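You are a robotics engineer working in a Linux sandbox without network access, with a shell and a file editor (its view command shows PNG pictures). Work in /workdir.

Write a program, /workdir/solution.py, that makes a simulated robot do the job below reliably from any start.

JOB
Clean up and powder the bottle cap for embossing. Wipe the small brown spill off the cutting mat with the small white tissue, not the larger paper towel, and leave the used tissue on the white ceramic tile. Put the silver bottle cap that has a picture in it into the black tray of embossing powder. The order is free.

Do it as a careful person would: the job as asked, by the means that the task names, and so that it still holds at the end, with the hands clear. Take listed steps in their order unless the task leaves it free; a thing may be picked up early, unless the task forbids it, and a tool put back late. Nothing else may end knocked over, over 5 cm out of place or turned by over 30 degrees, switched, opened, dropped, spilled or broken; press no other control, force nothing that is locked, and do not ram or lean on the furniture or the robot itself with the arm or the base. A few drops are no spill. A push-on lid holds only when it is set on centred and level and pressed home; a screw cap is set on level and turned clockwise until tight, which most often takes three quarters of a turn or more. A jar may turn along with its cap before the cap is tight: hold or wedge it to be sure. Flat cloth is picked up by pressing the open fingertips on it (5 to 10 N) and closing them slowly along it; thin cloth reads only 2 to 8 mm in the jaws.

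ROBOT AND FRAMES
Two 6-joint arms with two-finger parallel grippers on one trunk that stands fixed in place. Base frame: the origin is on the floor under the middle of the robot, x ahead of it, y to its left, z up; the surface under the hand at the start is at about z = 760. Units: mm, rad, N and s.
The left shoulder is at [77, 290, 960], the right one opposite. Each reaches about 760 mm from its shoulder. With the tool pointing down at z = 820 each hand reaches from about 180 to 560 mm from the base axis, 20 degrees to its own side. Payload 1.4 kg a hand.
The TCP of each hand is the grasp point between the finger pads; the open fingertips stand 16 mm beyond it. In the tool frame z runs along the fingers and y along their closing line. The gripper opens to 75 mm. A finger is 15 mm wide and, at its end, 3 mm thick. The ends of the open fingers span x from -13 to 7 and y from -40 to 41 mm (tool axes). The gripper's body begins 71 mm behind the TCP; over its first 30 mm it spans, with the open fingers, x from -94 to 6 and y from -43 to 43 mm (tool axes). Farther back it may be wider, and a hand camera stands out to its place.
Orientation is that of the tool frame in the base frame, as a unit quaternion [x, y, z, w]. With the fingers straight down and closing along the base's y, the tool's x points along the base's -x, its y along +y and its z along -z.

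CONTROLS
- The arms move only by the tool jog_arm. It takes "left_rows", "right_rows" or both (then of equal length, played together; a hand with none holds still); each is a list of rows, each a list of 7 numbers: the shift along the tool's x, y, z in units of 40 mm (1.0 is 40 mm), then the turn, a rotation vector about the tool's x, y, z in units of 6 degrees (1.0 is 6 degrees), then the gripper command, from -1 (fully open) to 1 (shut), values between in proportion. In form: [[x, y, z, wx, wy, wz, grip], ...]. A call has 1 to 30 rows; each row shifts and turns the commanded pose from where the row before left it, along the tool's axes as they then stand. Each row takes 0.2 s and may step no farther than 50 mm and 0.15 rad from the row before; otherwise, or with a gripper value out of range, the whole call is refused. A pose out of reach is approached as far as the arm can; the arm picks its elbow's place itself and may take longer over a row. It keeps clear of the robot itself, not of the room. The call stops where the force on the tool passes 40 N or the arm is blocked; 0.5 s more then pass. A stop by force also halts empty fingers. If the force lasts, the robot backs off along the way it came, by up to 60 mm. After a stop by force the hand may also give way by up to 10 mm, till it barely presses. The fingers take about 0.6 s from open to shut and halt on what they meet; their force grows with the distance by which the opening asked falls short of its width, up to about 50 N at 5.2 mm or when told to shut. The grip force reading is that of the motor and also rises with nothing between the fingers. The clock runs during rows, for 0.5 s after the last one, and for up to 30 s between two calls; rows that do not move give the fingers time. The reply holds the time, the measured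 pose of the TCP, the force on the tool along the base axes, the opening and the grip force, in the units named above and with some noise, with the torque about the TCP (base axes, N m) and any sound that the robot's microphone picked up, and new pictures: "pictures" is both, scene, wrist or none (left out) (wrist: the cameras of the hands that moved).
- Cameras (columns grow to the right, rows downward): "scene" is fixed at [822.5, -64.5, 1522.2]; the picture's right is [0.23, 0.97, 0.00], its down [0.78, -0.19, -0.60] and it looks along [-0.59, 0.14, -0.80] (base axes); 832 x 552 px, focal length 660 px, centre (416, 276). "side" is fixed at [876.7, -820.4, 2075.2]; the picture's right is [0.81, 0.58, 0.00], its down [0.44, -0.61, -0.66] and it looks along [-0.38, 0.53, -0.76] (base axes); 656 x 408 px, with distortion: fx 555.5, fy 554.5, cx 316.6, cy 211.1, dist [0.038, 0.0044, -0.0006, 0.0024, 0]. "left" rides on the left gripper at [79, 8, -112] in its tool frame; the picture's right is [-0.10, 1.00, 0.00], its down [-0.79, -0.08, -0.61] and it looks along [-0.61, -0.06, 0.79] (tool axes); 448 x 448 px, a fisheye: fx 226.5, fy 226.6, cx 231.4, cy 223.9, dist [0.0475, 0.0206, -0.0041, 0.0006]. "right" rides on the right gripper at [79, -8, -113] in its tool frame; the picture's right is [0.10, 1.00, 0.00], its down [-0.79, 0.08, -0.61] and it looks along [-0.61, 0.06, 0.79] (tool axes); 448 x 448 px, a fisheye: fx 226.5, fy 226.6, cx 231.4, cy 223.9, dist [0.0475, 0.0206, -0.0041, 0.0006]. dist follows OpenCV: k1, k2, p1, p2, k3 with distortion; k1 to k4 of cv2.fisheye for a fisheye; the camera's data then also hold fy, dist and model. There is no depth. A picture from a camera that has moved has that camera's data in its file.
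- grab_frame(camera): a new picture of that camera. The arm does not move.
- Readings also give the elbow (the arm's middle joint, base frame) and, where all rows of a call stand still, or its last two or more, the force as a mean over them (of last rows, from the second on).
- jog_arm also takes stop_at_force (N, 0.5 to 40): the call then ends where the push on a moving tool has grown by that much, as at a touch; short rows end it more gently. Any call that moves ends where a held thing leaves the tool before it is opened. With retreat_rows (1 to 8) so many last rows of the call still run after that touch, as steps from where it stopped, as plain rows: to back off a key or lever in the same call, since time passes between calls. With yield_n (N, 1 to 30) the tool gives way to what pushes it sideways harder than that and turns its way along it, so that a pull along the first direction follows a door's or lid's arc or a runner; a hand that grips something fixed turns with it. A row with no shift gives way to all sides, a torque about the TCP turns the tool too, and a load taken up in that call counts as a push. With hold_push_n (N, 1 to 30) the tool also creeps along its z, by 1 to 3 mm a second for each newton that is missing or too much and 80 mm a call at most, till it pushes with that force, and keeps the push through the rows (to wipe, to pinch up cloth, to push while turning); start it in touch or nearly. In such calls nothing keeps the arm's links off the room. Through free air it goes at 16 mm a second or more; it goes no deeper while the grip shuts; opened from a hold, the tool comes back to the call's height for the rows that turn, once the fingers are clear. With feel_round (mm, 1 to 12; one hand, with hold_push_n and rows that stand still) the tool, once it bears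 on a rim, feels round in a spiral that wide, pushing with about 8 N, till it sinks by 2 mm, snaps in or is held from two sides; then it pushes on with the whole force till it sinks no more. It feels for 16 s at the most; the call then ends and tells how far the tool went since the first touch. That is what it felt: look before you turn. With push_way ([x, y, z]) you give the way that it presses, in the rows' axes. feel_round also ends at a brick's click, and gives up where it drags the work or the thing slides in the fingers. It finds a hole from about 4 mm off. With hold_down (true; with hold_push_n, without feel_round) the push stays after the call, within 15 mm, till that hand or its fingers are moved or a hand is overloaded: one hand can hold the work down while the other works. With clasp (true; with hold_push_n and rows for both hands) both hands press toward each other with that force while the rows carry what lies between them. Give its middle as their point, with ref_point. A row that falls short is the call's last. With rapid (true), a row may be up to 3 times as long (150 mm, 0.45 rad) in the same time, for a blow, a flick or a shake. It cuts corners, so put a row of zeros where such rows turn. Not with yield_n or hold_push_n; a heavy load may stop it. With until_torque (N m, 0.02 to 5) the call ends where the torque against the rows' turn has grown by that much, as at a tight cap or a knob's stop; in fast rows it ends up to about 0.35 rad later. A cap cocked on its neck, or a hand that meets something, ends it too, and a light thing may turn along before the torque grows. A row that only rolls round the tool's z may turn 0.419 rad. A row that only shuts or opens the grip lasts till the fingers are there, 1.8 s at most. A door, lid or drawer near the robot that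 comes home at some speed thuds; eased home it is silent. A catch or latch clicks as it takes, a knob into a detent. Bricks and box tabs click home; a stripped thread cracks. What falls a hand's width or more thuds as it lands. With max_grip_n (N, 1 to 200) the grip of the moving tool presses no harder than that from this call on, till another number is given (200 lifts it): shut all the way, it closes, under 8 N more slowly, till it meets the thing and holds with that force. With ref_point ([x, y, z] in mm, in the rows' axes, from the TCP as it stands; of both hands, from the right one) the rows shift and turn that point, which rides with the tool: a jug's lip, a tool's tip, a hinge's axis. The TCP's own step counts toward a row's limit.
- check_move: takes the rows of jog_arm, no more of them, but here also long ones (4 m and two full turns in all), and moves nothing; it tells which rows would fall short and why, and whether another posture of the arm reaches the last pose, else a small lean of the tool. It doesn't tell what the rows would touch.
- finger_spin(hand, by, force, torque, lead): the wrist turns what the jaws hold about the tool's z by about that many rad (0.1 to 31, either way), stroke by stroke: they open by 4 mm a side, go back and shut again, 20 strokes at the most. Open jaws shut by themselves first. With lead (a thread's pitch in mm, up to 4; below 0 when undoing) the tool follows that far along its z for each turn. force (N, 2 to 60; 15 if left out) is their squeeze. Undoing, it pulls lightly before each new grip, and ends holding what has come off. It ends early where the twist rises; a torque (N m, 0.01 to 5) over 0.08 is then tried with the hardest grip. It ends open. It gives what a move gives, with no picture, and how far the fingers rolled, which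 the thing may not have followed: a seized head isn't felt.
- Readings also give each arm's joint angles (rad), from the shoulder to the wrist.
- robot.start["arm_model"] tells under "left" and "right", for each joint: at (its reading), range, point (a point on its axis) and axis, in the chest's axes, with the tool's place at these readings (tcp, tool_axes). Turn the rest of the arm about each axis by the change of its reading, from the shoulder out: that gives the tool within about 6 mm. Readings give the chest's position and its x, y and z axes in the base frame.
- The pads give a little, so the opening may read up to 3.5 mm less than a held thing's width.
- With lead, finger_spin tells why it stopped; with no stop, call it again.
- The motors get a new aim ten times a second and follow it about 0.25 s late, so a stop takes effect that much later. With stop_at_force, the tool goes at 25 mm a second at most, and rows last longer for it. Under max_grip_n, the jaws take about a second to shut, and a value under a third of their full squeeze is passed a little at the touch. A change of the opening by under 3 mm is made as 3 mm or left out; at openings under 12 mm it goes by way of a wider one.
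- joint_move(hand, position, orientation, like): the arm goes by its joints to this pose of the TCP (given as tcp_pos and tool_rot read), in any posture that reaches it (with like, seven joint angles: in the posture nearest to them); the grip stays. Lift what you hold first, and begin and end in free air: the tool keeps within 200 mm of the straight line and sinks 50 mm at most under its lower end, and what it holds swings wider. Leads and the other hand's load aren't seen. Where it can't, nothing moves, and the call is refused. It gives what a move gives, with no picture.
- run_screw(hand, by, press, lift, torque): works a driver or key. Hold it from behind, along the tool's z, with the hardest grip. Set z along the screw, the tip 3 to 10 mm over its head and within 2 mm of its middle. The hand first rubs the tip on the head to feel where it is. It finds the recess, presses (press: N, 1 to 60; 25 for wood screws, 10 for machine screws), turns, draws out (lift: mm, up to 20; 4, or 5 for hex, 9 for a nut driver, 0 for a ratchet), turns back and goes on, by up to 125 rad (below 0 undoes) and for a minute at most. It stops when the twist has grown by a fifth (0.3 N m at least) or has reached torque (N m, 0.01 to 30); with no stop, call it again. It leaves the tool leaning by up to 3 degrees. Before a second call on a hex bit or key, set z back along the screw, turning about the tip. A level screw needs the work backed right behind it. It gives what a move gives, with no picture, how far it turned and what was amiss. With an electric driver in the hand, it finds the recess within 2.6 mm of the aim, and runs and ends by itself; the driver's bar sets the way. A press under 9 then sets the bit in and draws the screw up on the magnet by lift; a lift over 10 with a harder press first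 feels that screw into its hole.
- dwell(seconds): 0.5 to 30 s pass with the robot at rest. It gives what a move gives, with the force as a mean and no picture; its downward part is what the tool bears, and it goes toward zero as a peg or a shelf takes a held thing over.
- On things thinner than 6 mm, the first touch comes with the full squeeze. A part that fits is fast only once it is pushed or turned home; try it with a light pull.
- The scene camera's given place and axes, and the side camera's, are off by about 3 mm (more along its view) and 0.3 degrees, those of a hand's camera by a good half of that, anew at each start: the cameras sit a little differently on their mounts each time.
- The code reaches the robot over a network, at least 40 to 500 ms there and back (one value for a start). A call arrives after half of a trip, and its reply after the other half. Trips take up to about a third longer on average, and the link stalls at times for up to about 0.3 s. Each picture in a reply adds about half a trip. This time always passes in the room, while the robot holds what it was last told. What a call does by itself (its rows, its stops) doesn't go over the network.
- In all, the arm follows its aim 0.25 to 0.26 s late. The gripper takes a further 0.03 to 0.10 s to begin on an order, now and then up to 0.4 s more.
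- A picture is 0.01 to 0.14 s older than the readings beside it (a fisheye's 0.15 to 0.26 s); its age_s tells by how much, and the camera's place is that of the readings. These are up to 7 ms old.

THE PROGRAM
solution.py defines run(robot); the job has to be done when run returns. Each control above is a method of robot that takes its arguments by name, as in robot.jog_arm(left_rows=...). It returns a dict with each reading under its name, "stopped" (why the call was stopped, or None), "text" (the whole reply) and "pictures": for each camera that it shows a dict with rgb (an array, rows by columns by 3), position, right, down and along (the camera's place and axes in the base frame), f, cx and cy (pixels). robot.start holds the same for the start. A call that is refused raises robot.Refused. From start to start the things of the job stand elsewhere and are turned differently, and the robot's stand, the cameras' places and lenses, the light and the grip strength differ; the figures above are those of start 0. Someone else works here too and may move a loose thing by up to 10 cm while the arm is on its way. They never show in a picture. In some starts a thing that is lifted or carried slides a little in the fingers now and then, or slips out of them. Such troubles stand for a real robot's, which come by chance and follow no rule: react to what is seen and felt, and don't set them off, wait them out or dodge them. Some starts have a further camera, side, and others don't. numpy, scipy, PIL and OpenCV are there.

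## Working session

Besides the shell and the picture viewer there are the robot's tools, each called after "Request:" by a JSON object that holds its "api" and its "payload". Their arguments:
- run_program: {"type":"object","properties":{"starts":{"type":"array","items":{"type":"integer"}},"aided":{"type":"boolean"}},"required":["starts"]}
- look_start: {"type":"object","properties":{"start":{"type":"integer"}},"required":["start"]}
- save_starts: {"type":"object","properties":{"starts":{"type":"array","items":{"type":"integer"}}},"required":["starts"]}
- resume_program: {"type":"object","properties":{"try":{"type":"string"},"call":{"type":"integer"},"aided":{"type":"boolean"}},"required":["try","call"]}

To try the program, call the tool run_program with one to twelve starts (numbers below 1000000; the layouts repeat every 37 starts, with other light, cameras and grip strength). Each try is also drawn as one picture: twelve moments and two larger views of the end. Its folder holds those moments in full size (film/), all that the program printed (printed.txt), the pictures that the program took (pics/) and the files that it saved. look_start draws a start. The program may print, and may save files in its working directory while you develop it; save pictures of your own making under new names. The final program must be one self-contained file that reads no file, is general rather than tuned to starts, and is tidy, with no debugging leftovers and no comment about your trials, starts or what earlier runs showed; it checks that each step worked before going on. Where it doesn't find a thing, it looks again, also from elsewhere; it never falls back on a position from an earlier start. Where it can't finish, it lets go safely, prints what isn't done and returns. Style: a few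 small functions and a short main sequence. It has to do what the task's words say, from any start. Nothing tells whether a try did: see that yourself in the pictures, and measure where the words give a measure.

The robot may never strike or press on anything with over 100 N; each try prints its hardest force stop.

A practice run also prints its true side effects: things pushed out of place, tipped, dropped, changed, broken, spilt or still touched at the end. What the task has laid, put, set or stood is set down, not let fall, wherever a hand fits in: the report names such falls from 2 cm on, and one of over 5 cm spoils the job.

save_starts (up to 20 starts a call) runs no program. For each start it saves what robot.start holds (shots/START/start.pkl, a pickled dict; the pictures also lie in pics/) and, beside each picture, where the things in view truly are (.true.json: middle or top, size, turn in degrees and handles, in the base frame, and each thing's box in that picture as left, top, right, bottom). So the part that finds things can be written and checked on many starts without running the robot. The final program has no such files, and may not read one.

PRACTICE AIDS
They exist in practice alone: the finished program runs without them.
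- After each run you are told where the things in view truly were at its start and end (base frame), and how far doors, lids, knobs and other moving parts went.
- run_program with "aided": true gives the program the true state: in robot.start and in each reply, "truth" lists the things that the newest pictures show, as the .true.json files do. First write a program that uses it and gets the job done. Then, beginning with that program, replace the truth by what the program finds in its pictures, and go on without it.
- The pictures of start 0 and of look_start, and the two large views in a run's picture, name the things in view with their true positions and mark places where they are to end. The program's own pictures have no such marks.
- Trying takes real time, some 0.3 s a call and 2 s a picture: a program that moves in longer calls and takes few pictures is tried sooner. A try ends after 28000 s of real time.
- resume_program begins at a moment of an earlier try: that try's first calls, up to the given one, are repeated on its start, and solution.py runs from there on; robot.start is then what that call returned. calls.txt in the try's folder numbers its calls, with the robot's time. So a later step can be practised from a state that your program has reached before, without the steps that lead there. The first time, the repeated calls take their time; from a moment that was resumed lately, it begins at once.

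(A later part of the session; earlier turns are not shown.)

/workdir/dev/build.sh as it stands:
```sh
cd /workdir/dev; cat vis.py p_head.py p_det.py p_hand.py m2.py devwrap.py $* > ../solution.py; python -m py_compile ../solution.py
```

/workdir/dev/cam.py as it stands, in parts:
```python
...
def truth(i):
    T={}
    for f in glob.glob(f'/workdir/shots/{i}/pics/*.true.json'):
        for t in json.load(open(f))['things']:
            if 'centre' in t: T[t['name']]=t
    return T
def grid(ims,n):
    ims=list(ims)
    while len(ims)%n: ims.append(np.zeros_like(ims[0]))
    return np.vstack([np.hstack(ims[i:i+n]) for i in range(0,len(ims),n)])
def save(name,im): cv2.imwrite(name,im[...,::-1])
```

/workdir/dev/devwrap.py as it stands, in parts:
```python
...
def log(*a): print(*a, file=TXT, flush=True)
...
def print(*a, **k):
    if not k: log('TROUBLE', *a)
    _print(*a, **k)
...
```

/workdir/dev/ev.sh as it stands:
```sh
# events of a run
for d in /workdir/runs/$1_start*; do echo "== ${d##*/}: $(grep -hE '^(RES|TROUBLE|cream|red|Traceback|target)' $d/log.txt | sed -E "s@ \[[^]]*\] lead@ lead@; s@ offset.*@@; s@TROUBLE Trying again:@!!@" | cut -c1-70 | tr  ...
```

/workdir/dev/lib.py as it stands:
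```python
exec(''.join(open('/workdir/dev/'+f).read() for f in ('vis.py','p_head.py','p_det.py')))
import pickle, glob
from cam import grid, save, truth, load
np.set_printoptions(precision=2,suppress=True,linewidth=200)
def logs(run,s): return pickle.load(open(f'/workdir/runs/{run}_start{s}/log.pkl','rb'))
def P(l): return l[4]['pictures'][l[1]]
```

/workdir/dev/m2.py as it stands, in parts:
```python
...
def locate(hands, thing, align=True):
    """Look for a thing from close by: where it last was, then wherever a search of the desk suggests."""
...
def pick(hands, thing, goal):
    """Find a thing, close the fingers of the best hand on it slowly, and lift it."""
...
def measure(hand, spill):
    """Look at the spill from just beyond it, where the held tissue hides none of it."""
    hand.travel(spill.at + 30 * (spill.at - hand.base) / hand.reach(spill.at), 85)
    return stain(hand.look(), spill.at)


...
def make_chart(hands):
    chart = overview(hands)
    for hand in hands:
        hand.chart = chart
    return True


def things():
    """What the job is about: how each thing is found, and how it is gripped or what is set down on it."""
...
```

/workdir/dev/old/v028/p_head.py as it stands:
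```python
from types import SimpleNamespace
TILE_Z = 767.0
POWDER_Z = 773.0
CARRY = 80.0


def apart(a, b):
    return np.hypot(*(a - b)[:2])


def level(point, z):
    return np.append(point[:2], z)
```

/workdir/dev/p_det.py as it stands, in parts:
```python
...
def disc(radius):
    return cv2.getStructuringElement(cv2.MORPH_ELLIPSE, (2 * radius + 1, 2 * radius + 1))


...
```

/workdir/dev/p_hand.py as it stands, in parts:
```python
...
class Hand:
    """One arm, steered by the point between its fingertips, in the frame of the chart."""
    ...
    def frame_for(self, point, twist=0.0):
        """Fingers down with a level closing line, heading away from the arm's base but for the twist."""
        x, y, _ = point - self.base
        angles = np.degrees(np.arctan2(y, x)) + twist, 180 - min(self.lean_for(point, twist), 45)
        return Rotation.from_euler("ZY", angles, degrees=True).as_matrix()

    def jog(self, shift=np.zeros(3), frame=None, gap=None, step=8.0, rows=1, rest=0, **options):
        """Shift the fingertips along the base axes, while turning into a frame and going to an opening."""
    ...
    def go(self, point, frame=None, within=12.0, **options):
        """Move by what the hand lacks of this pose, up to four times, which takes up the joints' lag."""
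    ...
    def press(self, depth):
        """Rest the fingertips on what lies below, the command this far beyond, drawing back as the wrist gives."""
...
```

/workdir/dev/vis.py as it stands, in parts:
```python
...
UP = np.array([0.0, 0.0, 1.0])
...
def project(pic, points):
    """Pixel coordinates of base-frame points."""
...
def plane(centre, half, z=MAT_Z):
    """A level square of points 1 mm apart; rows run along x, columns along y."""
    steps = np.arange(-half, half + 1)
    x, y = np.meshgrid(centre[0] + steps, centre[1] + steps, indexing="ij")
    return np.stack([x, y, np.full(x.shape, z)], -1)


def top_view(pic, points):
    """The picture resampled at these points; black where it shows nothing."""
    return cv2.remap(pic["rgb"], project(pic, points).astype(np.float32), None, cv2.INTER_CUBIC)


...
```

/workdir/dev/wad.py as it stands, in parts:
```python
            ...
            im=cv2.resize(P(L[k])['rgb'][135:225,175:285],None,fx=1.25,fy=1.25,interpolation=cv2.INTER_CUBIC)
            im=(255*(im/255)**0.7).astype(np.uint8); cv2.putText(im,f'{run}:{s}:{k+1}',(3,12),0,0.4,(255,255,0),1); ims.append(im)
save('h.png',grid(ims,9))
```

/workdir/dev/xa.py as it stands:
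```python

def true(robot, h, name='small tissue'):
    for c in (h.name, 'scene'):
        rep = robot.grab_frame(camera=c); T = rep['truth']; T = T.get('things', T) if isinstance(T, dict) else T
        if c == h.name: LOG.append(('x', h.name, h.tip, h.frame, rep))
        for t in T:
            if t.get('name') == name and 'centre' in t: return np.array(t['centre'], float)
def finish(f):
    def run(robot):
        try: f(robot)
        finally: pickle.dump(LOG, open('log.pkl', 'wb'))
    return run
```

```bash
cd /workdir/dev; for f in e5.py e6.py e7.py e8.py e9.py e10.py e11.py; do echo "#### $f"; cat $f | cut -c1-200; done | head -190
```

```text
#### e5.py

def residue(pic, c):
    pts = plane(c, 55); v = top_view(pic, pts).astype(np.float32) + 4
    lr = cv2.GaussianBlur(np.log(v[..., 0] / v[..., 2]), (0, 0), 1.5)
    mat = pts[..., 0] > c[0] - 42
    d = (lr - np.median(lr[mat])) * mat
    m = d > 0.09
    return int(m.sum()), int(d[m].sum()), (pts[m].mean(0) - c)[:2] if m.any() else None

def run(robot):
    chart = robot.start['pictures']['scene']
    V = {582: 'A', 767: 'B', 418: 'C', 810: 'D'}[min((582, 767, 418, 810), key=lambda x: abs(x - chart['position'][0]))]
    h = Hand(robot, 'right', chart)
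    t = find_tissue(chart, (480, 30), 330); R = h.frame_for(t.at)
    h.move(t.at + [-60, -20, 120], R, gap=24)
    pic = h.look(True)
    S = find_spill(pic, (480, -50), 120); log('RES', V, residue(pic, S.at))
    h.move(t.at + 60 * UP); t = find_tissue(h.look(), t.at, 110)
    h.descend(t.at, R); h.press(18)
    h.move(gap=0, rows=12, rest=2)
    h.move(t.at + 50 * UP, R, step=10); h.look()
    R = h.frame_for(S.at); side = R[:, 1]; out = np.cross(side, UP)
    for k in range(4):
        A = S.at - 8 * out
        if V in 'AB': path = [side * 40, -side * 40] * 2 + [0 * side]
        if V == 'C': path = [out * 35, -out * 40] * 2 + [0 * side]
        if V == 'D': path = [30 * (np.cos(a) * out + np.sin(a) * side) for a in np.arange(0, 12.7, 1.05)] + [0 * side]
        h.move(A + 45 * UP, R)
        for z in (25, 8): h.nudge(A + z * UP, R, step=8)
        h.press(18 if V == 'B' else 6); h.look()
        a0 = h.aim
        for d in path: h.move(a0 + d, step=8)
        h.look()
        h.move(h.aim + 50 * UP, step=10)
        h.move(S.at + 85 * UP + 25 * out, h.frame_for(t.at)); log('RES', V, len(LOG) + 1, residue(h.look(), S.at), h.read('finger_gap'))
#### e6.py

def residue(pic, c):
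    pts = plane(c, 55); v = top_view(pic, pts).astype(np.float32) + 4
    lr = cv2.GaussianBlur(np.log(v[..., 0] / v[..., 2]), (0, 0), 1.5)
    mat = pts[..., 0] > c[0] - 42
    d = (lr - np.median(lr[mat])) * mat
    m = d > 0.09
    return int(m.sum()), int(d[m].sum()), (pts[m].mean(0) - c)[:2] if m.any() else None


def run(robot):
    chart = robot.start['pictures']['scene']
    V = {582: 'E', 767: 'F', 418: 'G', 810: 'H'}[min((582, 767, 418, 810), key=lambda x: abs(x - chart['position'][0]))]
    h = Hand(robot, 'right', chart)
    t = find_tissue(chart, (480, 30), 330); R0 = R = h.frame_for(t.at)
    h.move(t.at + [-60, -20, 120], R, gap=24)
    pic = h.look(True)
    S = find_spill(pic, (480, -50), 120); log('RES', V, residue(pic, S.at))
    h.move(t.at + 60 * UP); t = find_tissue(h.look(), t.at, 110)
    h.descend(t.at, R); h.press(18 if V != 'F' else 12)
    R = h.frame_for(S.at); side = R[:, 1]; out = np.cross(side, UP)
    def check(tag):
        h.move(h.aim + 50 * UP, step=10)
        h.move(S.at + 85 * UP + 25 * out, R0); log('RES', V, tag, len(LOG) + 1, residue(h.look(), S.at), h.read('finger_gap'))
    def down(A, z):
        h.move(A + 45 * UP, R)
        for z in (25, max(z, 8), z): h.nudge(A + z * UP, R, step=8)
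    if V == 'F':
        h.move(h.aim + [0, 0, -8] + (S.at - t.at) * [1.05, 1.05, 0], step=8); h.look()
        for d in (30, -60, 60, -30): h.move(h.aim + d * side, step=8)
        h.look(); h.move(h.aim + 70 * np.array([1, -.3, 0]), step=8); h.look()
        h.move(h.aim + 50 * UP, step=10); h.move(S.at + 85 * UP + 25 * out, R0); log('RES', V, len(LOG) + 1, residue(h.look(), S.at))
        return
    h.move(gap=0, rows=12, rest=2, **({'max_grip_n': 4} if V == 'E' else {}))
    h.move(t.at + 50 * UP, R0, step=10); h.look()
    if V in 'EG':
        down(S.at, 5); h.look(); robot.dwell(seconds=8); h.look(); check('dab')
        down(S.at, 4); a0 = h.aim
        for d in (20, -20, 20, -20, 0): h.move(a0 + d * side, step=4)
        h.look(); check('brush')
        if V == 'E':
            down(S.at, 8); h.press(5); a0 = h.aim
            for d in (35, -35, 0): h.move(a0 + d * side, step=8)
            h.look(); check('rub')
        else:
            robot.dwell(seconds=30); log('RES', V, 'wait', len(LOG) + 1, residue(h.look(), S.at))
    if V == 'H':
        down(S.at - 50 * out, 8); h.press(8); h.move(h.aim + 110 * out, step=10); h.look(); check('sweep')
        down(S.at + 40 * out, 8); h.press(8); h.move(h.aim - 90 * out, step=2); h.look(); check('slow')
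#### e7.py

def residue(pic, c):
    pts = plane(c, 55); v = top_view(pic, pts).astype(np.float32) + 4
    lr = cv2.GaussianBlur(np.log(v[..., 0] / v[..., 2]), (0, 0), 1.5)
    mat = pts[..., 0] > c[0] - 42
    d = (lr - np.median(lr[mat])) * mat
    m = d > 0.09
    return int(m.sum()), int(d[m].sum()), round(float(np.percentile(d[m], 90)), 2) if m.any() else 0, (pts[m].mean(0) - c) if m.any() else np.zeros(3)


def run(robot):
    chart = robot.start['pictures']['scene']
    V = {582: 'I', 767: 'J', 418: 'K', 810: 'L'}[min((582, 767, 418, 810), key=lambda x: abs(x - chart['position'][0]))]
    h = Hand(robot, 'right', chart)
    t = find_tissue(chart, (480, 30), 330); R0 = R = h.frame_for(t.at)
    h.move(t.at + [-60, -20, 120], R, gap=24)
    pic = h.look(True)
    S = find_spill(pic, (480, -50), 120); log('RES', V, residue(pic, S.at))
    h.move(t.at + 60 * UP); t = find_tissue(h.look(), t.at, 110)
    h.descend(t.at, R); h.press(18)
    R = h.frame_for(S.at); side = R[:, 1]; out = np.cross(side, UP)
    def check(tag):
        h.move(h.aim + 50 * UP, step=10)
        h.move(S.at + 85 * UP + 25 * out, R0); r = residue(h.look(), S.at); log('RES', V, tag, len(LOG), r, h.read('finger_gap'))
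        return S.at + r[3]
    def down(A, z):
        h.move(A + 45 * UP, R)
        for z in (25, max(z, 8), z): h.nudge(A + z * UP, R, step=8)
    def brush(A):
        down(A, 4); a0 = h.aim
        for d in (20, -20, 20, -20, 0): h.move(a0 + d * side, step=4)
        h.look(); return check('brush')
    def soak(A):
        down(A, 3); h.move(gap=34, rows=5); h.move(h.aim + 45 * UP, step=8); h.look()
        robot.dwell(seconds=30); h.look()
        h.descend(A, R); h.press(12); h.move(gap=0, rows=12, rest=2)
        return check('soak')
    h.move(gap=0, rows=12, rest=2)
    h.move(t.at + 50 * UP, R0, step=10); h.look()
    A = S.at
    if V == 'I': A = brush(A); A = brush(A); A = soak(A)
    if V == 'J': A = soak(A); A = brush(A)
    if V == 'K':
        for _ in range(6): A = brush(A)
    if V == 'L':
        for _ in range(4):
            down(A, 2); robot.dwell(seconds=30); h.look(); A = check('dab')
#### e8.py

def residue(pic, c):
    pts = plane(c, 55); v = top_view(pic, pts).astype(np.float32) + 4
    lr = cv2.GaussianBlur(np.log(v[..., 0] / v[..., 2]), (0, 0), 1.5)
    mat = pts[..., 0] > c[0] - 42
    d = (lr - np.median(lr[mat])) * mat
    m = d > 0.09
    return int(m.sum()), int(d[m].sum()), round(float(np.percentile(d[m], 90)), 2) if m.any() else 0, (pts[m].mean(0) - c) if m.any() else np.zeros(3)


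def run(robot):
    chart = robot.start['pictures']['scene']
    V = {582: 'M', 767: 'N', 418: 'O', 810: 'P'}[min((582, 767, 418, 810), key=lambda x: abs(x - chart['position'][0]))]
    h = Hand(robot, 'right', chart)
    t = find_tissue(chart, (480, 30), 330); R0 = R = h.frame_for(t.at)
    h.move(t.at + [-60, -20, 120], R, gap=16 if V == 'N' else 24)
    pic = h.look(True)
    S = find_spill(pic, (480, -50), 120); log('RES', V, residue(pic, S.at))
    h.move(t.at + 60 * UP); t = find_tissue(h.look(), t.at, 110)
    off = -24 if V == 'N' else 0
    h.descend(t.at + off * h.outward(), R); h.press(18)
    R = h.frame_for(S.at); side = R[:, 1]; out = np.cross(side, UP)
    def check(tag):
        h.move(h.aim + 50 * UP, step=10)
        h.move(S.at + 85 * UP + 25 * out, R0); r = residue(h.look(), S.at); log('RES', V, tag, len(LOG), r, h.read('finger_gap'), h.read('gripper_force'))
        return S.at + r[3]
    def down(A, z):
        A = A + 0.7 * off * out
        h.move(A + 45 * UP, R)
        for z in (25, max(z, 8), z): h.nudge(A + z * UP, R, step=8)
    def brush(A):
        down(A, 4); a0 = h.aim
        for d in (20, -20, 20, -20, 0): h.move(a0 + d * side, step=4)
        robot.dwell(seconds=5); h.look(); return check('brush')
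    h.move(gap=0, rows=12, rest=2, **({'max_grip_n': 1} if V == 'O' else {}))
    h.move(t.at + 50 * UP, R0, step=10); h.look()
    A = S.at
    if V in 'NO': A = brush(A); A = brush(A)
    if V == 'M':
        A = brush(A); down(A, 3); h.look(); h.move(gap=3.5, rest=3); h.look(); robot.dwell(seconds=10); h.look(); check('loose')
    if V == 'P':
        down(A, 3); h.move(gap=34, rows=5); robot.dwell(seconds=15); h.look()
        h.press(6); h.look()
        for g in (20, 13, 9, 5): h.move(gap=g, rows=3, rest=2); h.look()
        check('loose5')
#### e9.py

def residue(pic, c):
    pts = plane(c, 75); v = top_view(pic, pts).astype(np.float32) + 4
    lr = cv2.GaussianBlur(np.log(v[..., 0] / v[..., 2]), (0, 0), 1.5)
    mat = (pts[..., 0] > c[0] - 42) & (pts[..., 0] < c[0] + 42)
    d = (lr - np.median(lr[mat])) * mat
    m = d > 0.09
    return int(m.sum()), int(d[m].sum()), round(float(np.percentile(d[m], 90)), 2) if m.any() else 0, (pts[m].mean(0) - c) if m.any() else np.zeros(3)
```

```bash
cd /workdir/runs; for d in 008_* 009_* 010_* 011_* 012_* 013_* 014_* 018_* 019_* 02[0-5]_*; do echo "== $d: $(cat $d/printed.txt $d/log.txt 2>/dev/null | grep -iE 'RES|stain|spill|brown' | grep -v 'look at\|t=' | cut -c1-60 | tr '\n' '|' | cut -c1-420)"; done
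```

```text
== 008_start18: RES G (759, 637, array([-0.6, -0.2]))|RES G dab 9 (847, 351, array([-1.6, -1.4])) 2.0|RES G brush 11 (553, 147, array([ 1.5, -1.7])) 2.0|RES G wait 12 (467, 139, array([4.6, 1.2]))|
== 008_start2: RES F (794, 687, array([-0.6, -0.3]))|RES F 9 (790, 389, array([ 1. , -0.8]))|
== 008_start3: RES E (783, 712, array([-0.8, -0. ]))|RES E dab 9 (761, 285, array([1.5, 1.9])) 1.8|RES E brush 11 (656, 151, array([-1.2,  1.2])) 1.8|RES E rub 13 (937, 192, array([-4.9, -1.7])) 1.8|
== 008_start35: RES H (782, 658, array([-0.7, -0.1]))|RES H sweep 8 (976, 259, array([-6.3, -3.2])) 1.4|RES H slow 10 (1043, 221, array([-18.6,  -9.9])) 1.4|
== 009_start18: RES K (762, 639, 1.25, array([-0.6, -0.2,  0. ]))|RES K brush 8 (533, 143, 0.38, array([1.6, 1.6, 0. ])) 1.7|RES K brush 10 (702, 172, 0.33, array([-2.8,  0.6,  0. ])) 1|RES K brush 12 (831, 201, 0.33, array([-2.2,  0.3,  0. ])) 1|RES K brush 14 (745, 185, 0.33, array([-3.1, -0. ,  0. ])) 1|RES K brush 16 (867, 201, 0.31, array([-3.7, -1. ,  0. ])) 1|RES K brush 18 (920, 205, 0.3, array([-4.3, -0.5,  0. ])) 1.|
== 009_start2: RES J (794, 687, 1.23, array([-0.6, -0.3,  0. ]))|RES J soak 12 (702, 179, 0.35, array([-9.1,  0.7,  0. ])) 1.|RES J brush 14 (854, 208, 0.31, array([-12. ,   1.6,   0. ])|
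== 009_start3: RES I (780, 707, 1.3, array([-0.7, -0.2,  0. ]))|RES I brush 8 (565, 206, 0.5, array([12.9,  5.9,  0. ])) 1.4|RES I brush 10 (651, 170, 0.35, array([12.8,  6.1,  0. ])) 1|RES I soak 16 (630, 165, 0.35, array([12.7,  7.1,  0. ])) 1.|
== 009_start35: RES L (769, 651, 1.28, array([-0.5, -0.2,  0. ]))|RES L dab 8 (473, 125, 0.39, array([-1.8, -0.2,  0. ])) 1.6|RES L dab 10 (563, 143, 0.38, array([0.7, 2.6, 0. ])) 1.6|RES L dab 12 (740, 197, 0.37, array([-2.8, -0.6,  0. ])) 1.6|RES L dab 14 (849, 206, 0.32, array([-7. , -3.1,  0. ])) 1.6|
== 010_start18: RES O (758, 638, 1.26, array([-0.8, -0.1,  0. ]))|RES O brush 8 (742, 554, 1.12, array([-1. , -0.1,  0. ])) 0.|RES O brush 10 (740, 546, 1.09, array([-1. , -0.1,  0. ])) 0|
== 010_start2: RES N (795, 694, 1.25, array([-0.6, -0.1,  0. ]))|RES N brush 8 (780, 610, 1.16, array([-0.6, -0.4,  0. ])) 0.|RES N brush 10 (778, 593, 1.12, array([-0.6, -0.4,  0. ])) 0|
== 010_start3: RES M (781, 708, 1.3, array([-0.7, -0.1,  0. ]))|RES M brush 8 (607, 175, 0.41, array([4.1, 2.2, 0. ])) 1.4 5|RES M loose 12 (617, 171, 0.37, array([4. , 2.4, 0. ])) 2.7 |
== 010_start35: RES P (781, 662, 1.29, array([-0.7, -0.1,  0. ]))|RES P loose5 13 (0, 0, 0, array([0., 0., 0.])) 5.6 0.1|
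== 011_start18: RES S (761, 638, 1.26, array([-0.6, -0.2,  0. ]))|RES S slow lift 8 (657, 176, 0.35, array([-5.9,  1.8,  0. ])|RES S fast lift 9 (778, 200, 0.38, array([-4.7,  2.4,  0. ])|
== 011_start2: RES R (798, 695, 1.25, array([-0.6, -0.1,  0. ]))|RES R drag slow 9 (810, 177, 0.29, array([-10.3,   3.2,   0.|
== 011_start3: RES Q (783, 710, 1.3, array([-0.7, -0.2,  0. ]))|RES Q brush 8 (605, 182, 0.39, array([-10.7,  -2.9,   0. ]))|RES Q print light 9 (594, 182, 0.39, array([-11. ,  -2.4,   |RES Q print press 10 (585, 179, 0.4, array([-11.3,  -2.3,   |RES Q again 11 (638, 181, 0.37, array([-8.7, -1.4,  0. ])) 1|
== 011_start35: RES T (773, 656, 1.29, array([-0.5, -0.2,  0. ]))|RES T fast lift 8 (624, 157, 0.36, array([4.3, 1.5, 0. ])) 1|RES T slant 9 (515, 144, 0.38, array([-4.1,  3.8,  0. ])) 1.|
== 012_start2: RES V (799, 696, 1.25, array([-0.6, -0.2,  0. ]))|RES V brush 8 (801, 202, 0.35, array([-5.1,  2.3,  0. ])) 1.|RES V dip 14 (739, 180, 0.32, array([-7.9,  0.7,  0. ])) 1.4|
== 012_start3:     h.descend(t.at, R0); h.press(18)|RES U (785, 717, 1.31, array([-0.8, -0.1,  0. ]))|RES U dip 7 (768, 416, 0.81, array([-8.6,  6.1,  0. ])) 23.9|    h.descend(t.at, R0); h.press(18)|
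== 013_start3: RES U (782, 711, 1.3, array([-0.7, -0.1,  0. ]))|RES U dip 7 (776, 662, 1.26, array([-0.8, -0.3,  0. ])) 23.9|RES U brush 14 (658, 158, 0.31, array([1. , 0.8, 0. ])) 1.4 |RES U brush 16 (712, 170, 0.31, array([-0.8,  0.7,  0. ])) 1|
== 014_start2: RES X (798, 697, 1.25, array([-0.7, -0.2,  0. ]))|RES X aside 9 (617, 177, 0.4, array([-5.5,  2.1,  0. ])) 0.0|
== 014_start3: RES W (782, 711, 1.3, array([-0.7, -0.1,  0. ]))|RES W aside 12 (571, 175, 0.42, array([-4.2, 14.3,  0. ])) 2|RES W pinched 16 (512, 171, 0.47, array([-7. , 14.8,  0. ]))|
== 018_start25: 
== 019_start2: 
== 019_start25: RES 5 force 4 lead 4 reach 595 seen 4.9 z 762.8 slide 3.1 ga|RES   carried 31.5 6.9|RES 11 force 2 lead 4 reach 595 seen None z 762.7 slide 1.3 |RES   carried 31.5 6.2|RES 17 force 4 lead 7 reach 594 seen 12.6 z 762.7 slide 1.3 |RES   TROUBLE the cap is not in the fingers [564.   22.4 767|RES 20 force 4 lead 10 reach 596 seen 12.2 z 762.6 slide -0.|RES   TROUBLE the cap is not in the fingers [571.7  17.4 763|RES 23 f
== 020_start19: guess spill None|guess spill [ 452.2 -117.   762. ]|found spill [ 452.7 -116.6  762. ]|RES regrip 36 1.8|RES 15 186 665 0.28 [1.  6.7 0. ]|RES regrip 36 2.1|RES regrip 36 2.1|RES regrip 36 2.1|RES dry 298 177.55899227667004 32|RES dry 305 176.3665110931931 33|RES dry 490 178.49585523421294 34|RES dry 674 177.63012359628948 35|
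== 020_start3: guess spill None|guess spill [457.4 -24.9 762. ]|found spill [457.2 -25.2 762. ]|RES regrip 36 2.0|RES 15 148 715 0.207 [-9.2  2.2  0. ]|RES regrip 36 0.7|
== 021_start3: 
== 022_start25: 
== 023_start3: press [  3. -21.  45.] 3|
== 024_start19: press [  6. -14.  67.] 3|
== 025_start19: guess spill None|guess spill [ 452.3 -116.8  762. ]|found spill [ 452.2 -117.   762. ]|
== 025_start3: guess spill None|guess spill [457.2 -24.8 762. ]|found spill [457.2 -25.2 762. ]|
```

```bash
cd /workdir/dev; sed -n 1,200p e11.py | tail -32; cat > t49.py <<'E'
from lib import *
ims=[]
for s,c in ((17,(300,-150)),(51,(350,-200)),(21,(300,-150)),(40,(300,-100))):
    L=logs('045',s)
    l=[l for l in L if 'shed' in l[0]][-1]
    ims.append(top_view(P(l),cv2.resize(plane(np.array([*c,0.]),50,769),(300,300))))
for s,ks,c in ((3,(8,9,10,11,12,13),(470,-20)),(2,(7,8),(470,-20))):
    L=logs('014',s); print([ (i+1,l[0]) for i,l in enumerate(L)])
    for k in ks:
        l=L[k-1]; ims.append(top_view(P(l),cv2.resize(plane(np.array([*c,0.]),70,763),(300,300))))
save('h.png',grid(ims,4))
E
python t49.py
```

```text
    V = {582: 'W', 767: 'X'}[min((582, 767), key=lambda x: abs(x - chart['position'][0]))]
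    h = Hand(robot, 'right', chart)
    t = find_tissue(chart, (480, 30), 330); R0 = R = h.frame_for(t.at)
    h.move(t.at + [-60, -20, 120], R, gap=24)
    pic = h.look(True)
    S = find_spill(pic, (480, -50), 120); log('RES', V, residue(pic, S.at))
    h.move(t.at + 60 * UP); t = find_tissue(h.look(), t.at, 110)
    h.descend(t.at, R); h.press(18)
    R = h.frame_for(S.at); side = R[:, 1]; out = np.cross(side, UP)
    def check(tag, step=10):
        h.move(h.aim + 40 * UP, step=step)
        h.move(S.at + 85 * UP + 25 * out, R0); r = residue(h.look(), S.at); log('RES', V, tag, len(LOG), r, h.read('finger_gap'), h.read('gripper_force'))
        return S.at + r[3]
    def down(A, z):
        h.move(A + 45 * UP, R)
        for z in (25, max(z, 8), z): h.nudge(A + z * UP, R, step=8)
    def brush(A):
        down(A, 4); a0 = h.aim
        for d in (20, -20, 20, -20, 0): h.move(a0 + d * side, step=4)
        robot.dwell(seconds=5); h.look()
    h.move(gap=0, rows=12, rest=2)
    h.move(t.at + 50 * UP, R0, step=10); h.look()
    A = S.at; Y = np.array([0, 1, 0.])
    down(A, 3); h.move(gap=34, rows=5); h.move(h.aim + 35 * UP, step=8); robot.dwell(seconds=20); h.look()
    if V == 'W':
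        h.move(gap=24); h.descend(A, R); h.press(10); h.move(h.aim - 75 * Y, step=5); h.look()
    else:
        h.move(gap=0); down(A + 45 * Y, 3); h.press(2); h.move(h.aim - 105 * Y, step=5); h.look(); h.move(h.aim + 15 * Y)
    check('aside')
    if V == 'W':
        B = A - 62 * Y
        h.descend(B, R); h.press(14); h.move(gap=0, rows=12, rest=2); check('pinched')
[(1, ''), (2, ''), (3, 'descend'), (4, 'descend'), (5, 'descend'), (6, ''), (7, ''), (8, 'descend'), (9, 'descend'), (10, 'descend'), (11, ''), (12, 'check'), (13, 'descend'), (14, 'descend'), (15, 'descend'), (16, 'check')]
[(1, ''), (2, ''), (3, 'descend'), (4, 'descend'), (5, 'descend'), (6, ''), (7, ''), (8, ''), (9, 'check')]
```

View /workdir/dev/h.png

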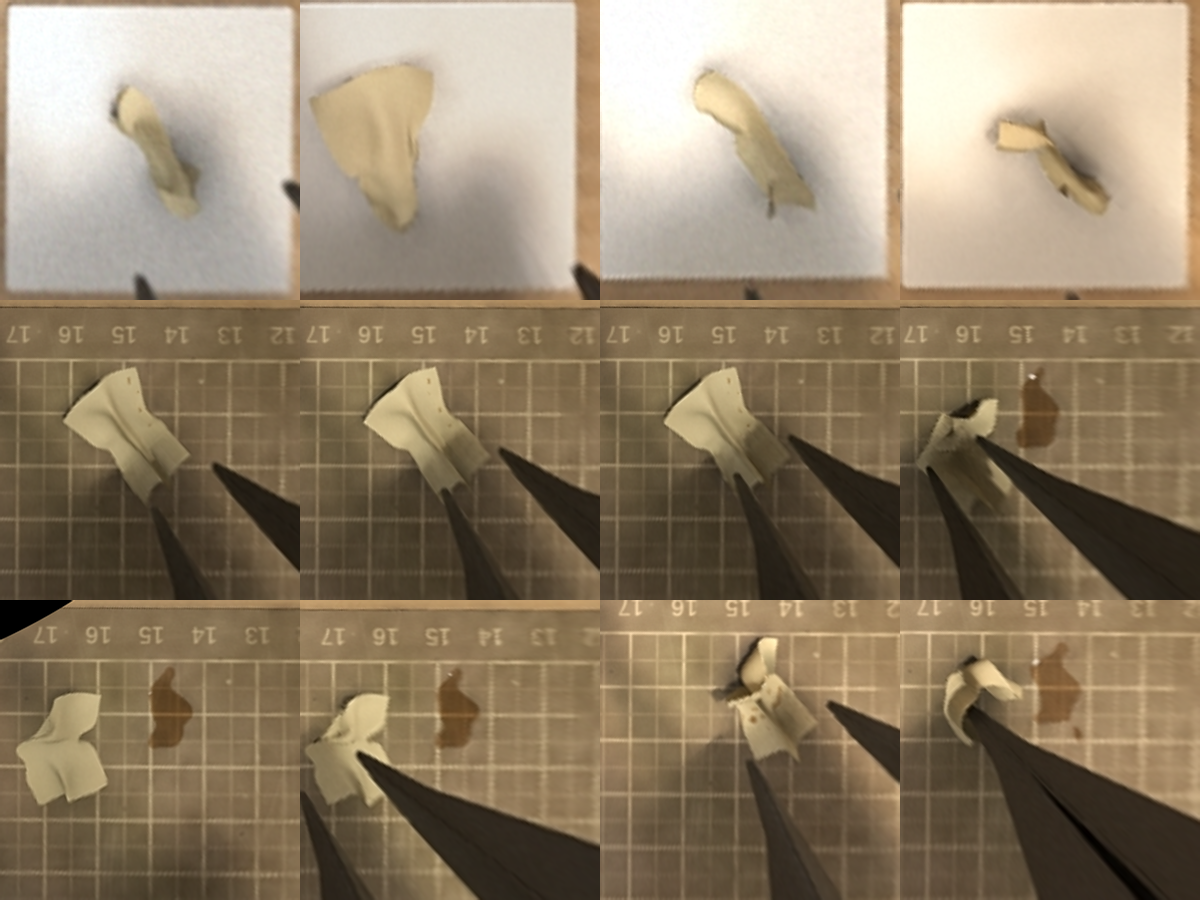

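```bash
cd /workdir/dev; cat > x13.py <<'E'
@finish
def run(robot):
    hands = [Hand(robot, name) for name in ("left", "right")]
    spill, tissue, tile, cap, tray = things()
    V = 'streak' if abs(robot.start['pictures']['scene']['position'][0] - 582) < 20 else 'tint'
    make_chart(hands); locate(hands, spill); hand = hands[1]
    at = measure(hand, spill)[1]; frame = hand.frame_for(at); Y = np.array([0, 1., 0])
    if V == 'streak':
        hand.jog(gap=0, rows=4, rest=2)
        for k in range(2):
            hand.go(at + 25 * UP + 5 * Y, frame); hand.go(at + 6 * UP + 5 * Y, frame, 3); hand.press(4)
            hand.jog(-60 * Y, step=10); hand.jog(25 * UP); measure(hand, spill)
    hand = pick(hands, tissue, at); measure(hand, spill)
    def dab(p, z, t):
        hand.go(p + 35 * UP, frame, 5); hand.go(p + (z + 10) * UP, frame, 3); hand.go(p + z * UP, frame, 3)
        if t: robot.dwell(seconds=t)
        hand.jog(30 * UP, step=15); log('RES dab', z, t); return measure(hand, spill)[1]
    if V == 'streak':
        dab(at - 45 * Y, 3, 5); dab(at - 35 * Y, 3, 5)
        dab(at, 3, 30)
    else:
        for z, t in ((22, 0), (18, 0), (15, 0), (13, 0), (11, 0), (9, 0), (7, 0), (5, 0), (4, 1), (3, 3), (3, 10), (3, 30), (2, 30)): at = dab(at, z, t)
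E
sh build.sh xa.py x13.py
```

```text
(no output)
```

Request:
{"api": "run_program", "payload": {"starts": [3,2]}}

```text
start 3: the program ran to its end; ended at 200 s after 94 calls; force stops 0; side effects: wipe is still touched; picture: runs/046_start3/film.png
truly, at the start (base frame, mm): small tissue middle [565.0, -39.0, 763.0], its own corners [[529.0, -29.0, 762.0], [546.0, -71.0, 762.0], [601.0, -49.0, 762.0], [585.0, -7.0, 762.0]], 100% lying open; ceramic tile top [300.0, -100.0, 767.0], turned -93.0 degrees; picture bottle cap middle [569.0, 52.0, 764.0], turned 103.0 degrees; powder tray middle [494.0, 290.0, 783.0], turned 6.0 degrees; ceramic tile middle [300.0, -100.0, 763.0], turned -90.0 degrees; circle punch middle [583.0, -193.0, 787.0], turned 78.0 degrees; punch lever middle [588.0, -222.0, 797.0], turned to -0.0 degrees (shut 0.0, open 14.0); teaspoon middle [502.0, 470.0, 768.0], turned 0.0 degrees
truly, at the end (base frame, mm): small tissue middle [477.0, 1.0, 849.0], its own corners [[452.0, 4.0, 841.0], [461.0, -24.0, 842.0], [499.0, 7.0, 841.0], [490.0, 24.0, 842.0]], 50% lying open; ceramic tile top [300.0, -100.0, 767.0], turned -93.0 degrees; picture bottle cap middle [569.0, 52.0, 764.0], turned 103.0 degrees; powder tray middle [494.0, 290.0, 783.0], turned 6.0 degrees; ink pad lid middle [662.0, 2.0, 775.0], turned 59.0 degrees; embossing ink pad middle [662.0, 2.0, 768.0], turned 59.0 degrees; circle punch middle [583.0, -193.0, 787.0], turned 78.0 degrees; ceramic tile middle [300.0, -100.0, 763.0], turned -90.0 degrees; cutting mat middle [701.0, 0.0, 761.0], turned -90.0 degrees; punch lever middle [588.0, -222.0, 797.0], turned to -0.0 degrees (shut 0.0, open 14.0); lighter safety switch middle [728.0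, -73.0, 772.0], slid to 0.0 (shut 0.0, open 5.0); blank bottle cap middle [637.0, -222.0, 776.0], turned -90.0 degrees; utility lighter middle [802.0, -78.0, 772.0], turned -90.0 degrees; paper towel middle [779.0, -30.0, 762.0], its own corners [[796.0, 50.0, 762.0], [704.0, -64.0, 762.0], [762.0, -110.0, 762.0], [853.0, 4.0, 762.0]], 100% lying open; wooden block middle [670.0, -236.0, 768.0], turned -12.0 degrees; lighter trigger middle [773.0, -84.0, 773.0], slid to -0.0 (shut 0.0, open 8.0)
truly, parts that move: punch lever turns from 0 (shut) to 14 (open) degrees: -0 at the start, -0 to -0 on the way, -0 at the end; tweezers leaf turns from 0 (shut) to 5 (open) degrees: -0 at the start, -0 to -0 on the way, -0 at the end; heat tool switch slides from 0 (shut) to 12 (open) mm: 0 at the start, 0 to 0 on the way, 0 at the end; lighter safety switch slides from 0 (shut) to 5 (open) mm: 0 at the start, 0 to 0 on the way, 0 at the end; lighter trigger slides from 0 (shut) to 8 (open) mm: -0 at the start, -0 to -0 on the way, -0 at the end

start 2: the program ran to its end; ended at 390 s after 194 calls; force stops 0; side effects: wipe is still touched; picture: runs/046_start2/film.png
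truly, at the start (base frame, mm): small tissue middle [565.0, -39.0, 763.0], its own corners [[529.0, -29.0, 762.0], [546.0, -71.0, 762.0], [601.0, -49.0, 762.0], [585.0, -7.0, 762.0]], 100% lying open; ceramic tile top [300.0, -100.0, 767.0], turned -93.0 degrees; picture bottle cap middle [526.0, 105.0, 764.0], turned -98.0 degrees; powder tray middle [482.0, 269.0, 783.0], turned -158.0 degrees; ceramic tile middle [300.0, -100.0, 763.0], turned -90.0 degrees; circle punch middle [583.0, -193.0, 787.0], turned 78.0 degrees; punch lever middle [588.0, -222.0, 797.0], turned to -0.0 degrees (shut 0.0, open 14.0); teaspoon middle [502.0, 470.0, 768.0], turned 0.0 degrees
truly, at the end (base frame, mm): small tissue middle [480.0, 4.0, 851.0], its own corners [[465.0, 5.0, 846.0], [473.0, -14.0, 846.0], [500.0, 10.0, 845.0], [489.0, 22.0, 847.0]], 30% lying open; ceramic tile top [300.0, -100.0, 767.0], turned -93.0 degrees; picture bottle cap middle [526.0, 105.0, 764.0], turned -98.0 degrees; powder tray middle [482.0, 269.0, 783.0], turned -158.0 degrees; ink pad lid middle [662.0, 2.0, 775.0], turned 59.0 degrees; embossing ink pad middle [662.0, 2.0, 768.0], turned 59.0 degrees; ceramic tile middle [300.0, -100.0, 763.0], turned -90.0 degrees; circle punch middle [583.0, -193.0, 787.0], turned 78.0 degrees; cutting mat middle [701.0, 0.0, 761.0], turned -90.0 degrees; punch lever middle [588.0, -222.0, 797.0], turned to -0.0 degrees (shut 0.0, open 14.0); lighter safety switch middle [728.0, -73.0, 772.0], slid to 0.0 (shut 0.0, open 5.0); blank bottle cap middle [637.0, -222.0, 776.0], turned -90.0 degrees; utility lighter middle [802.0, -78.0, 772.0], turned -90.0 degrees; wooden block middle [670.0, -236.0, 768.0], turned -12.0 degrees; paper towel middle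 [779.0, -30.0, 762.0], its own corners [[796.0, 50.0, 762.0], [704.0, -64.0, 762.0], [762.0, -110.0, 762.0], [853.0, 4.0, 762.0]], 100% lying open; lighter trigger middle [773.0, -84.0, 773.0], slid to -0.0 (shut 0.0, open 8.0)
truly, parts that move: punch lever turns from 0 (shut) to 14 (open) degrees: -0 at the start, -0 to -0 on the way, -0 at the end; tweezers leaf turns from 0 (shut) to 5 (open) degrees: -0 at the start, -0 to -0 on the way, -0 at the end; heat tool switch slides from 0 (shut) to 12 (open) mm: 0 at the start, 0 to 0 on the way, 0 at the end; lighter safety switch slides from 0 (shut) to 5 (open) mm: 0 at the start, 0 to 0 on the way, 0 at the end; lighter trigger slides from 0 (shut) to 8 (open) mm: -0 at the start, -0 to -0 on the way, -0 at the end
```

```bash
cd /workdir/dev; sh ev.sh 046 900; cat > t50.py <<'E'
from lib import *
ims=[];tis=[]
for s in (3,2):
    L=logs('046',s)
    for k,l in enumerate(L):
        if 'measure' in l[0]:
            p=P(l); im=top_view(p,cv2.resize(plane(np.array([452,-35.,0]),60),(200,200))); cv2.putText(im,f'{s}:{k+1}',(3,14),0,0.5,(255,255,0),1)
            u,v=project(p,l[2]).astype(int); t=cv2.resize(p['rgb'][v-60:v+60,u-60:u+60],(200,200))
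            ims+= [im,t]
save('h.png',grid(ims,8))
E
python t50.py
```

```text
== 046_start2: RES 4 691 1.31|target tissue lead 1.1 lean 26|RES 11 676 1.25|RES dab 22 0|RES 12 672 1.24|RES dab 18 0|RES 13 687 1.26|RES dab 15 0|RES 14 691 1.25|RES dab 13 0|RES 15 682 1.25|RES dab 11 0|RES 16 685 1.28|RES dab 9 0|RES 17 451 0.71|RES dab 7 0|RES 18 303 0.52|RES dab 5 0|RES 19 247 0.47|RES dab 4 1|RES 20 152 0.47|RES dab 3 3|RES 21 177 0.46|RES dab 3 10|RES 22 189 0.46|RES dab 3 30|RES 23 180 0.42|RES dab 2 30|RES 24 180 0.42|
== 046_start3: RES 4 695 1.35|RES 5 688 1.35|RES 6 698 1.38|target tissue lead -1.0 lean 29|RES 13 715 1.42|RES dab 3 5|RES 14 436 0.66|RES dab 3 5|RES 15 268 0.54|RES dab 3 30|RES 16 84 0.42|
```

View /workdir/dev/h.png

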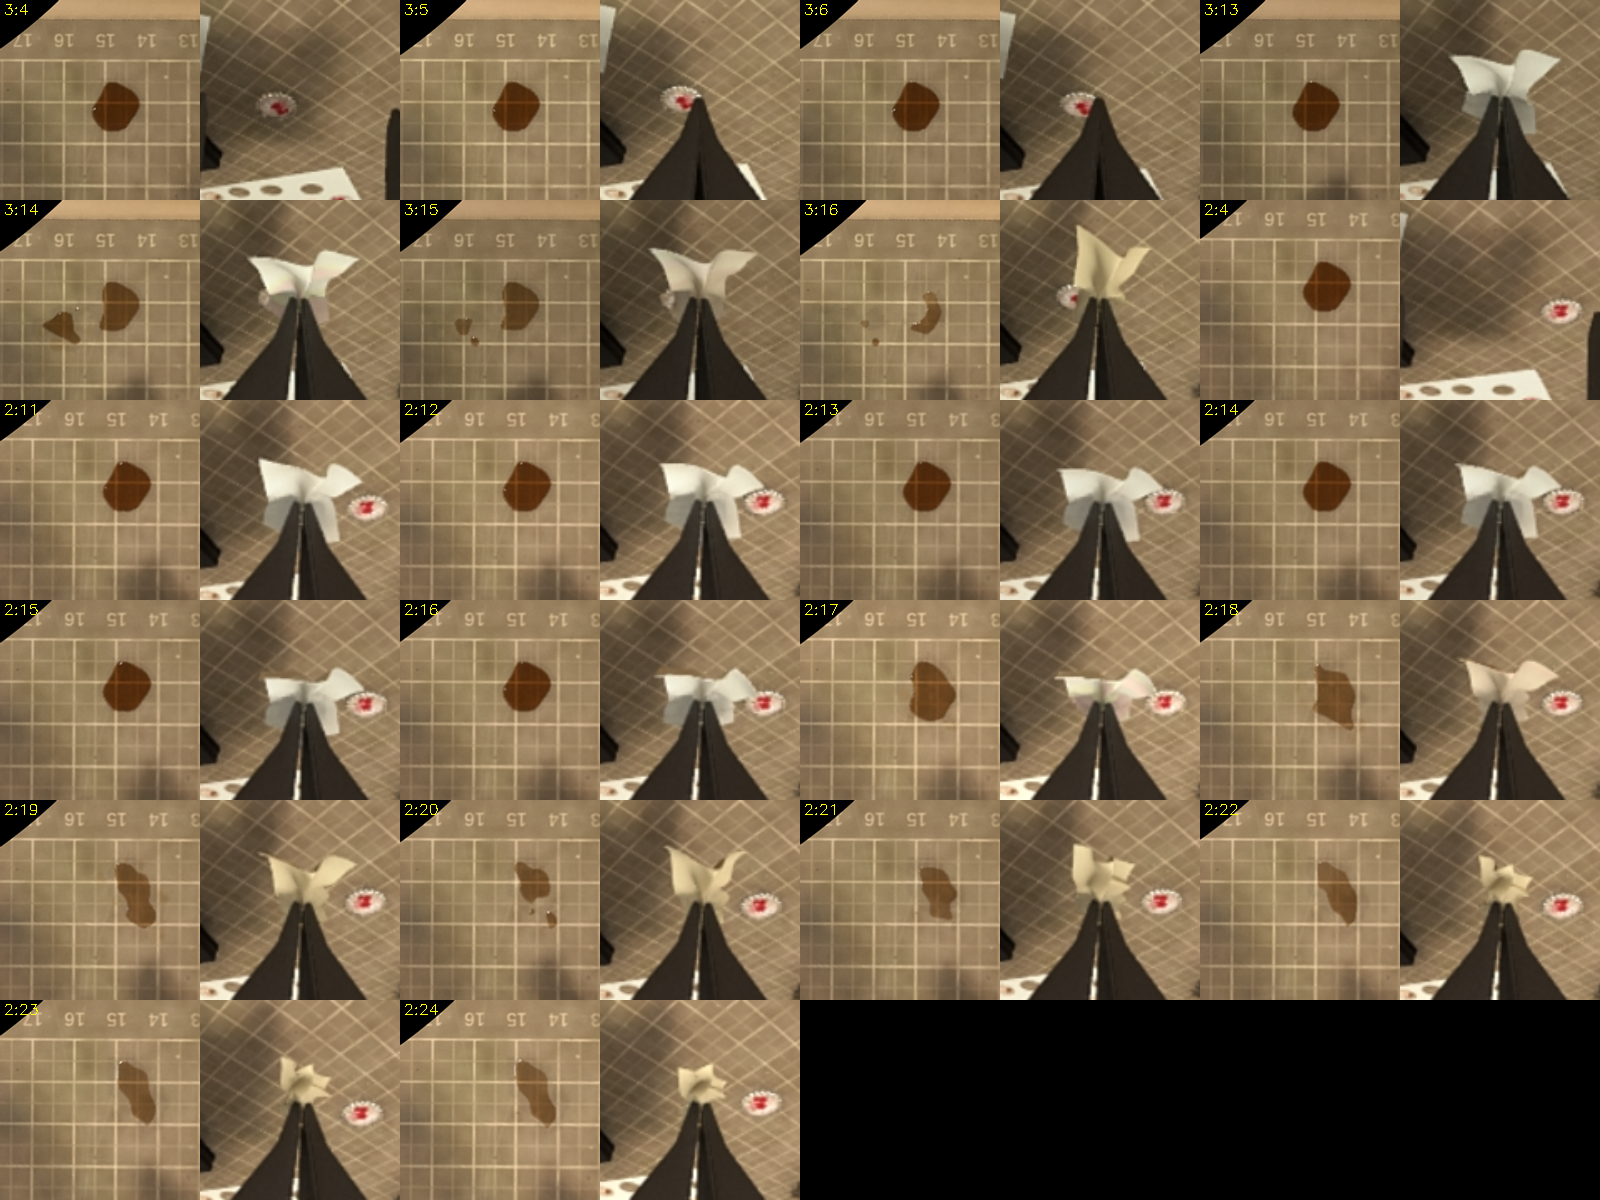

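```bash
cd /workdir/dev; cat > t51.py <<'E'
from lib import *
def meas(p,c):
    pts=plane(c,60); v=cv2.GaussianBlur(top_view(p,pts).astype(np.float32),(0,0),0.8)
    lv=np.log(v+1); b=lv[...,0]-lv[...,2]; b-=np.median(b)
    ok=(pts[...,0]>c[0]-28)&(np.linalg.norm(pts-c,axis=-1)<58)
    thr=max(0.5*np.percentile(b[ok],99.7),0.12)
    m=((b>thr)&ok).astype(np.uint8); m=cv2.morphologyEx(m,cv2.MORPH_OPEN,disc(1))
    core=cv2.erode(m,disc(2))>0; ring=(cv2.dilate(m,disc(7))>cv2.dilate(m,disc(3)))
    if not core.any(): return 0
    return int(m.sum()),np.median(v[core],0).round(),np.median(v[ring],0).round(),-(np.median(lv[core],0)-np.median(lv[ring],0))
if __name__=='__main__':
  for s in (3,2):
    for k,l in enumerate(logs('046',s)):
        if 'measure' in l[0] and k+1 not in (5,6,12,13,14,15)*(s==2): print(s,k+1,*meas(P(l),np.array([452,-19,762.])))
  L=logs('009',18)
  for k in (2,8,10,12,14,16,18): print('K',k,*meas(P(L[k-1]),np.array([502,-69,762.]) if 0 else np.array(truth(18)['small tissue']['centre'],float)+[-113,20,-1]))
E
python t51.py; for d in ../runs/007_*; do grep -h RES $d/log.txt | cut -c1-40 | tr '\n' '|'; echo; done; grep -n "look at" ../runs/046_start2/log.txt | sed -n '9,16p' | cut -c1-60; grep -E "t=" ../runs/046_start2/log.txt | grep measure | awk '{print $3}' | tr '\n' ' '
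```

```text
3 4 502 [76. 40. 10.] [142. 121.  88.] [0.62 1.09 2.06]
3 5 508 [81. 43. 12.] [153. 130.  95.] [0.62 1.1  2.03]
3 6 501 [76. 40. 10.] [143. 122.  89.] [0.62 1.1  2.07]
3 13 503 [72. 37.  9.] [135. 115.  84.] [0.62 1.11 2.11]
3 14 651 [94. 62. 28.] [147. 125.  90.] [0.44 0.69 1.14]
3 15 486 [88. 61. 30.] [135. 115.  83.] [0.42 0.62 0.99]
3 16 178 [108.  77.  41.] [153. 132.  96.] [0.35 0.53 0.83]
2 4 529 [82. 43. 12.] [151. 127.  94.] [0.6  1.07 1.99]
2 11 528 [87. 46. 13.] [157. 133.  98.] [0.59 1.06 1.93]
2 16 522 [86. 45. 13.] [157. 132.  98.] [0.6  1.06 1.95]
2 17 657 [108.  70.  32.] [166. 140. 103.] [0.43 0.69 1.15]
2 18 593 [112.  77.  40.] [159. 134.  98.] [0.35 0.55 0.88]
2 19 537 [112.  78.  42.] [159. 133.  98.] [0.34 0.53 0.84]
2 20 325 [110.  77.  41.] [159. 134.  99.] [0.36 0.55 0.86]
2 21 418 [111.  79.  43.] [158. 133.  99.] [0.35 0.52 0.81]
2 22 442 [115.  81.  45.] [160. 134.  99.] [0.33 0.5  0.79]
2 23 462 [116.  83.  48.] [161. 135. 101.] [0.32 0.48 0.73]
2 24 475 [121.  87.  51.] [165. 139. 103.] [0.31 0.46 0.69]
K 2 528 [88. 45. 13.] [163. 135.  97.] [0.61 1.08 1.96]
K 8 401 [113.  81.  46.] [146. 121.  86.] [0.26 0.4  0.61]
K 10 534 [124.  90.  52.] [156. 129.  92.] [0.22 0.35 0.57]
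K 12 657 [117.  85.  49.] [144. 119.  85.] [0.2  0.33 0.54]
K 14 593 [118.  86.  50.] [141. 117.  83.] [0.18 0.31 0.51]
K 16 684 [125.  91.  54.] [148. 123.  87.] [0.17 0.3  0.48]
K 18 701 [131.  96.  57.] [148. 122.  88.] [0.12 0.24 0.42]
RES C (755, 634, array([-0.7, -0. ]))|RES C 9 (559, 157, array([-9.6, -3.4])) |RES C 12 (752, 194, array([-11.3,  -7.8]|RES C 15 (738, 199, array([-14.1,  -9.3]|RES C 18 (802, 204, array([-14.5, -10. ]|
RES B (798, 696, array([-0.7, -0.2]))|RES B 9 (764, 207, array([-7.8,  0.1])) |RES B 12 (870, 207, array([-9. , -1.5]))|RES B 15 (913, 218, array([-9.4, -2.5]))|RES B 18 (970, 225, array([-9.6, -3.7]))|
RES A (783, 712, array([-0.8, -0. ]))|RES A 9 (624, 155, array([-2.2,  1.3])) |RES A 12 (743, 174, array([-3.3,  0.5]))|RES A 15 (710, 169, array([-5.5, -0.2]))|RES A 18 (743, 176, array([-5.5, -0.5]))|
RES D (773, 657, array([-0.5, -0.2]))|RES D 9 (691, 186, array([-8.2, -6.7])) |RES D 12 (737, 195, array([-11.1, -11. ]|RES D 15 (810, 206, array([-11.5,  -9.8]|RES D 18 (832, 213, array([-11.8, -10.2]|
64:#13 r dab/measure         look at [470.4  -0.8 854.6] [35
79:#14 r dab/measure         look at [471.3  -0.  853.1] [36
93:#15 r dab/measure         look at [471.3  -1.2 853.7] [36
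109:#16 r dab/measure         look at [470.4  -0.8 853.5] [3
123:#17 r dab/measure         look at [471.1  -0.8 854.3] [3
138:#18 r dab/measure         look at [469.6   0.  853.8] [3
151:#19 r dab/measure         look at [472.3   0.5 854. ] [3
164:#20 r dab/measure         look at [468.9   0.8 851.8] [3
t=28 t=89 t=102 t=103 t=119 t=120 t=138 t=139 t=155 t=156 t=175 t=176 t=192 t=193 t=210 t=212 t=227 t=228 t=245 t=246 t=266 t=267 t=293 t=294 t=340 t=341 t=388 t=389 
```

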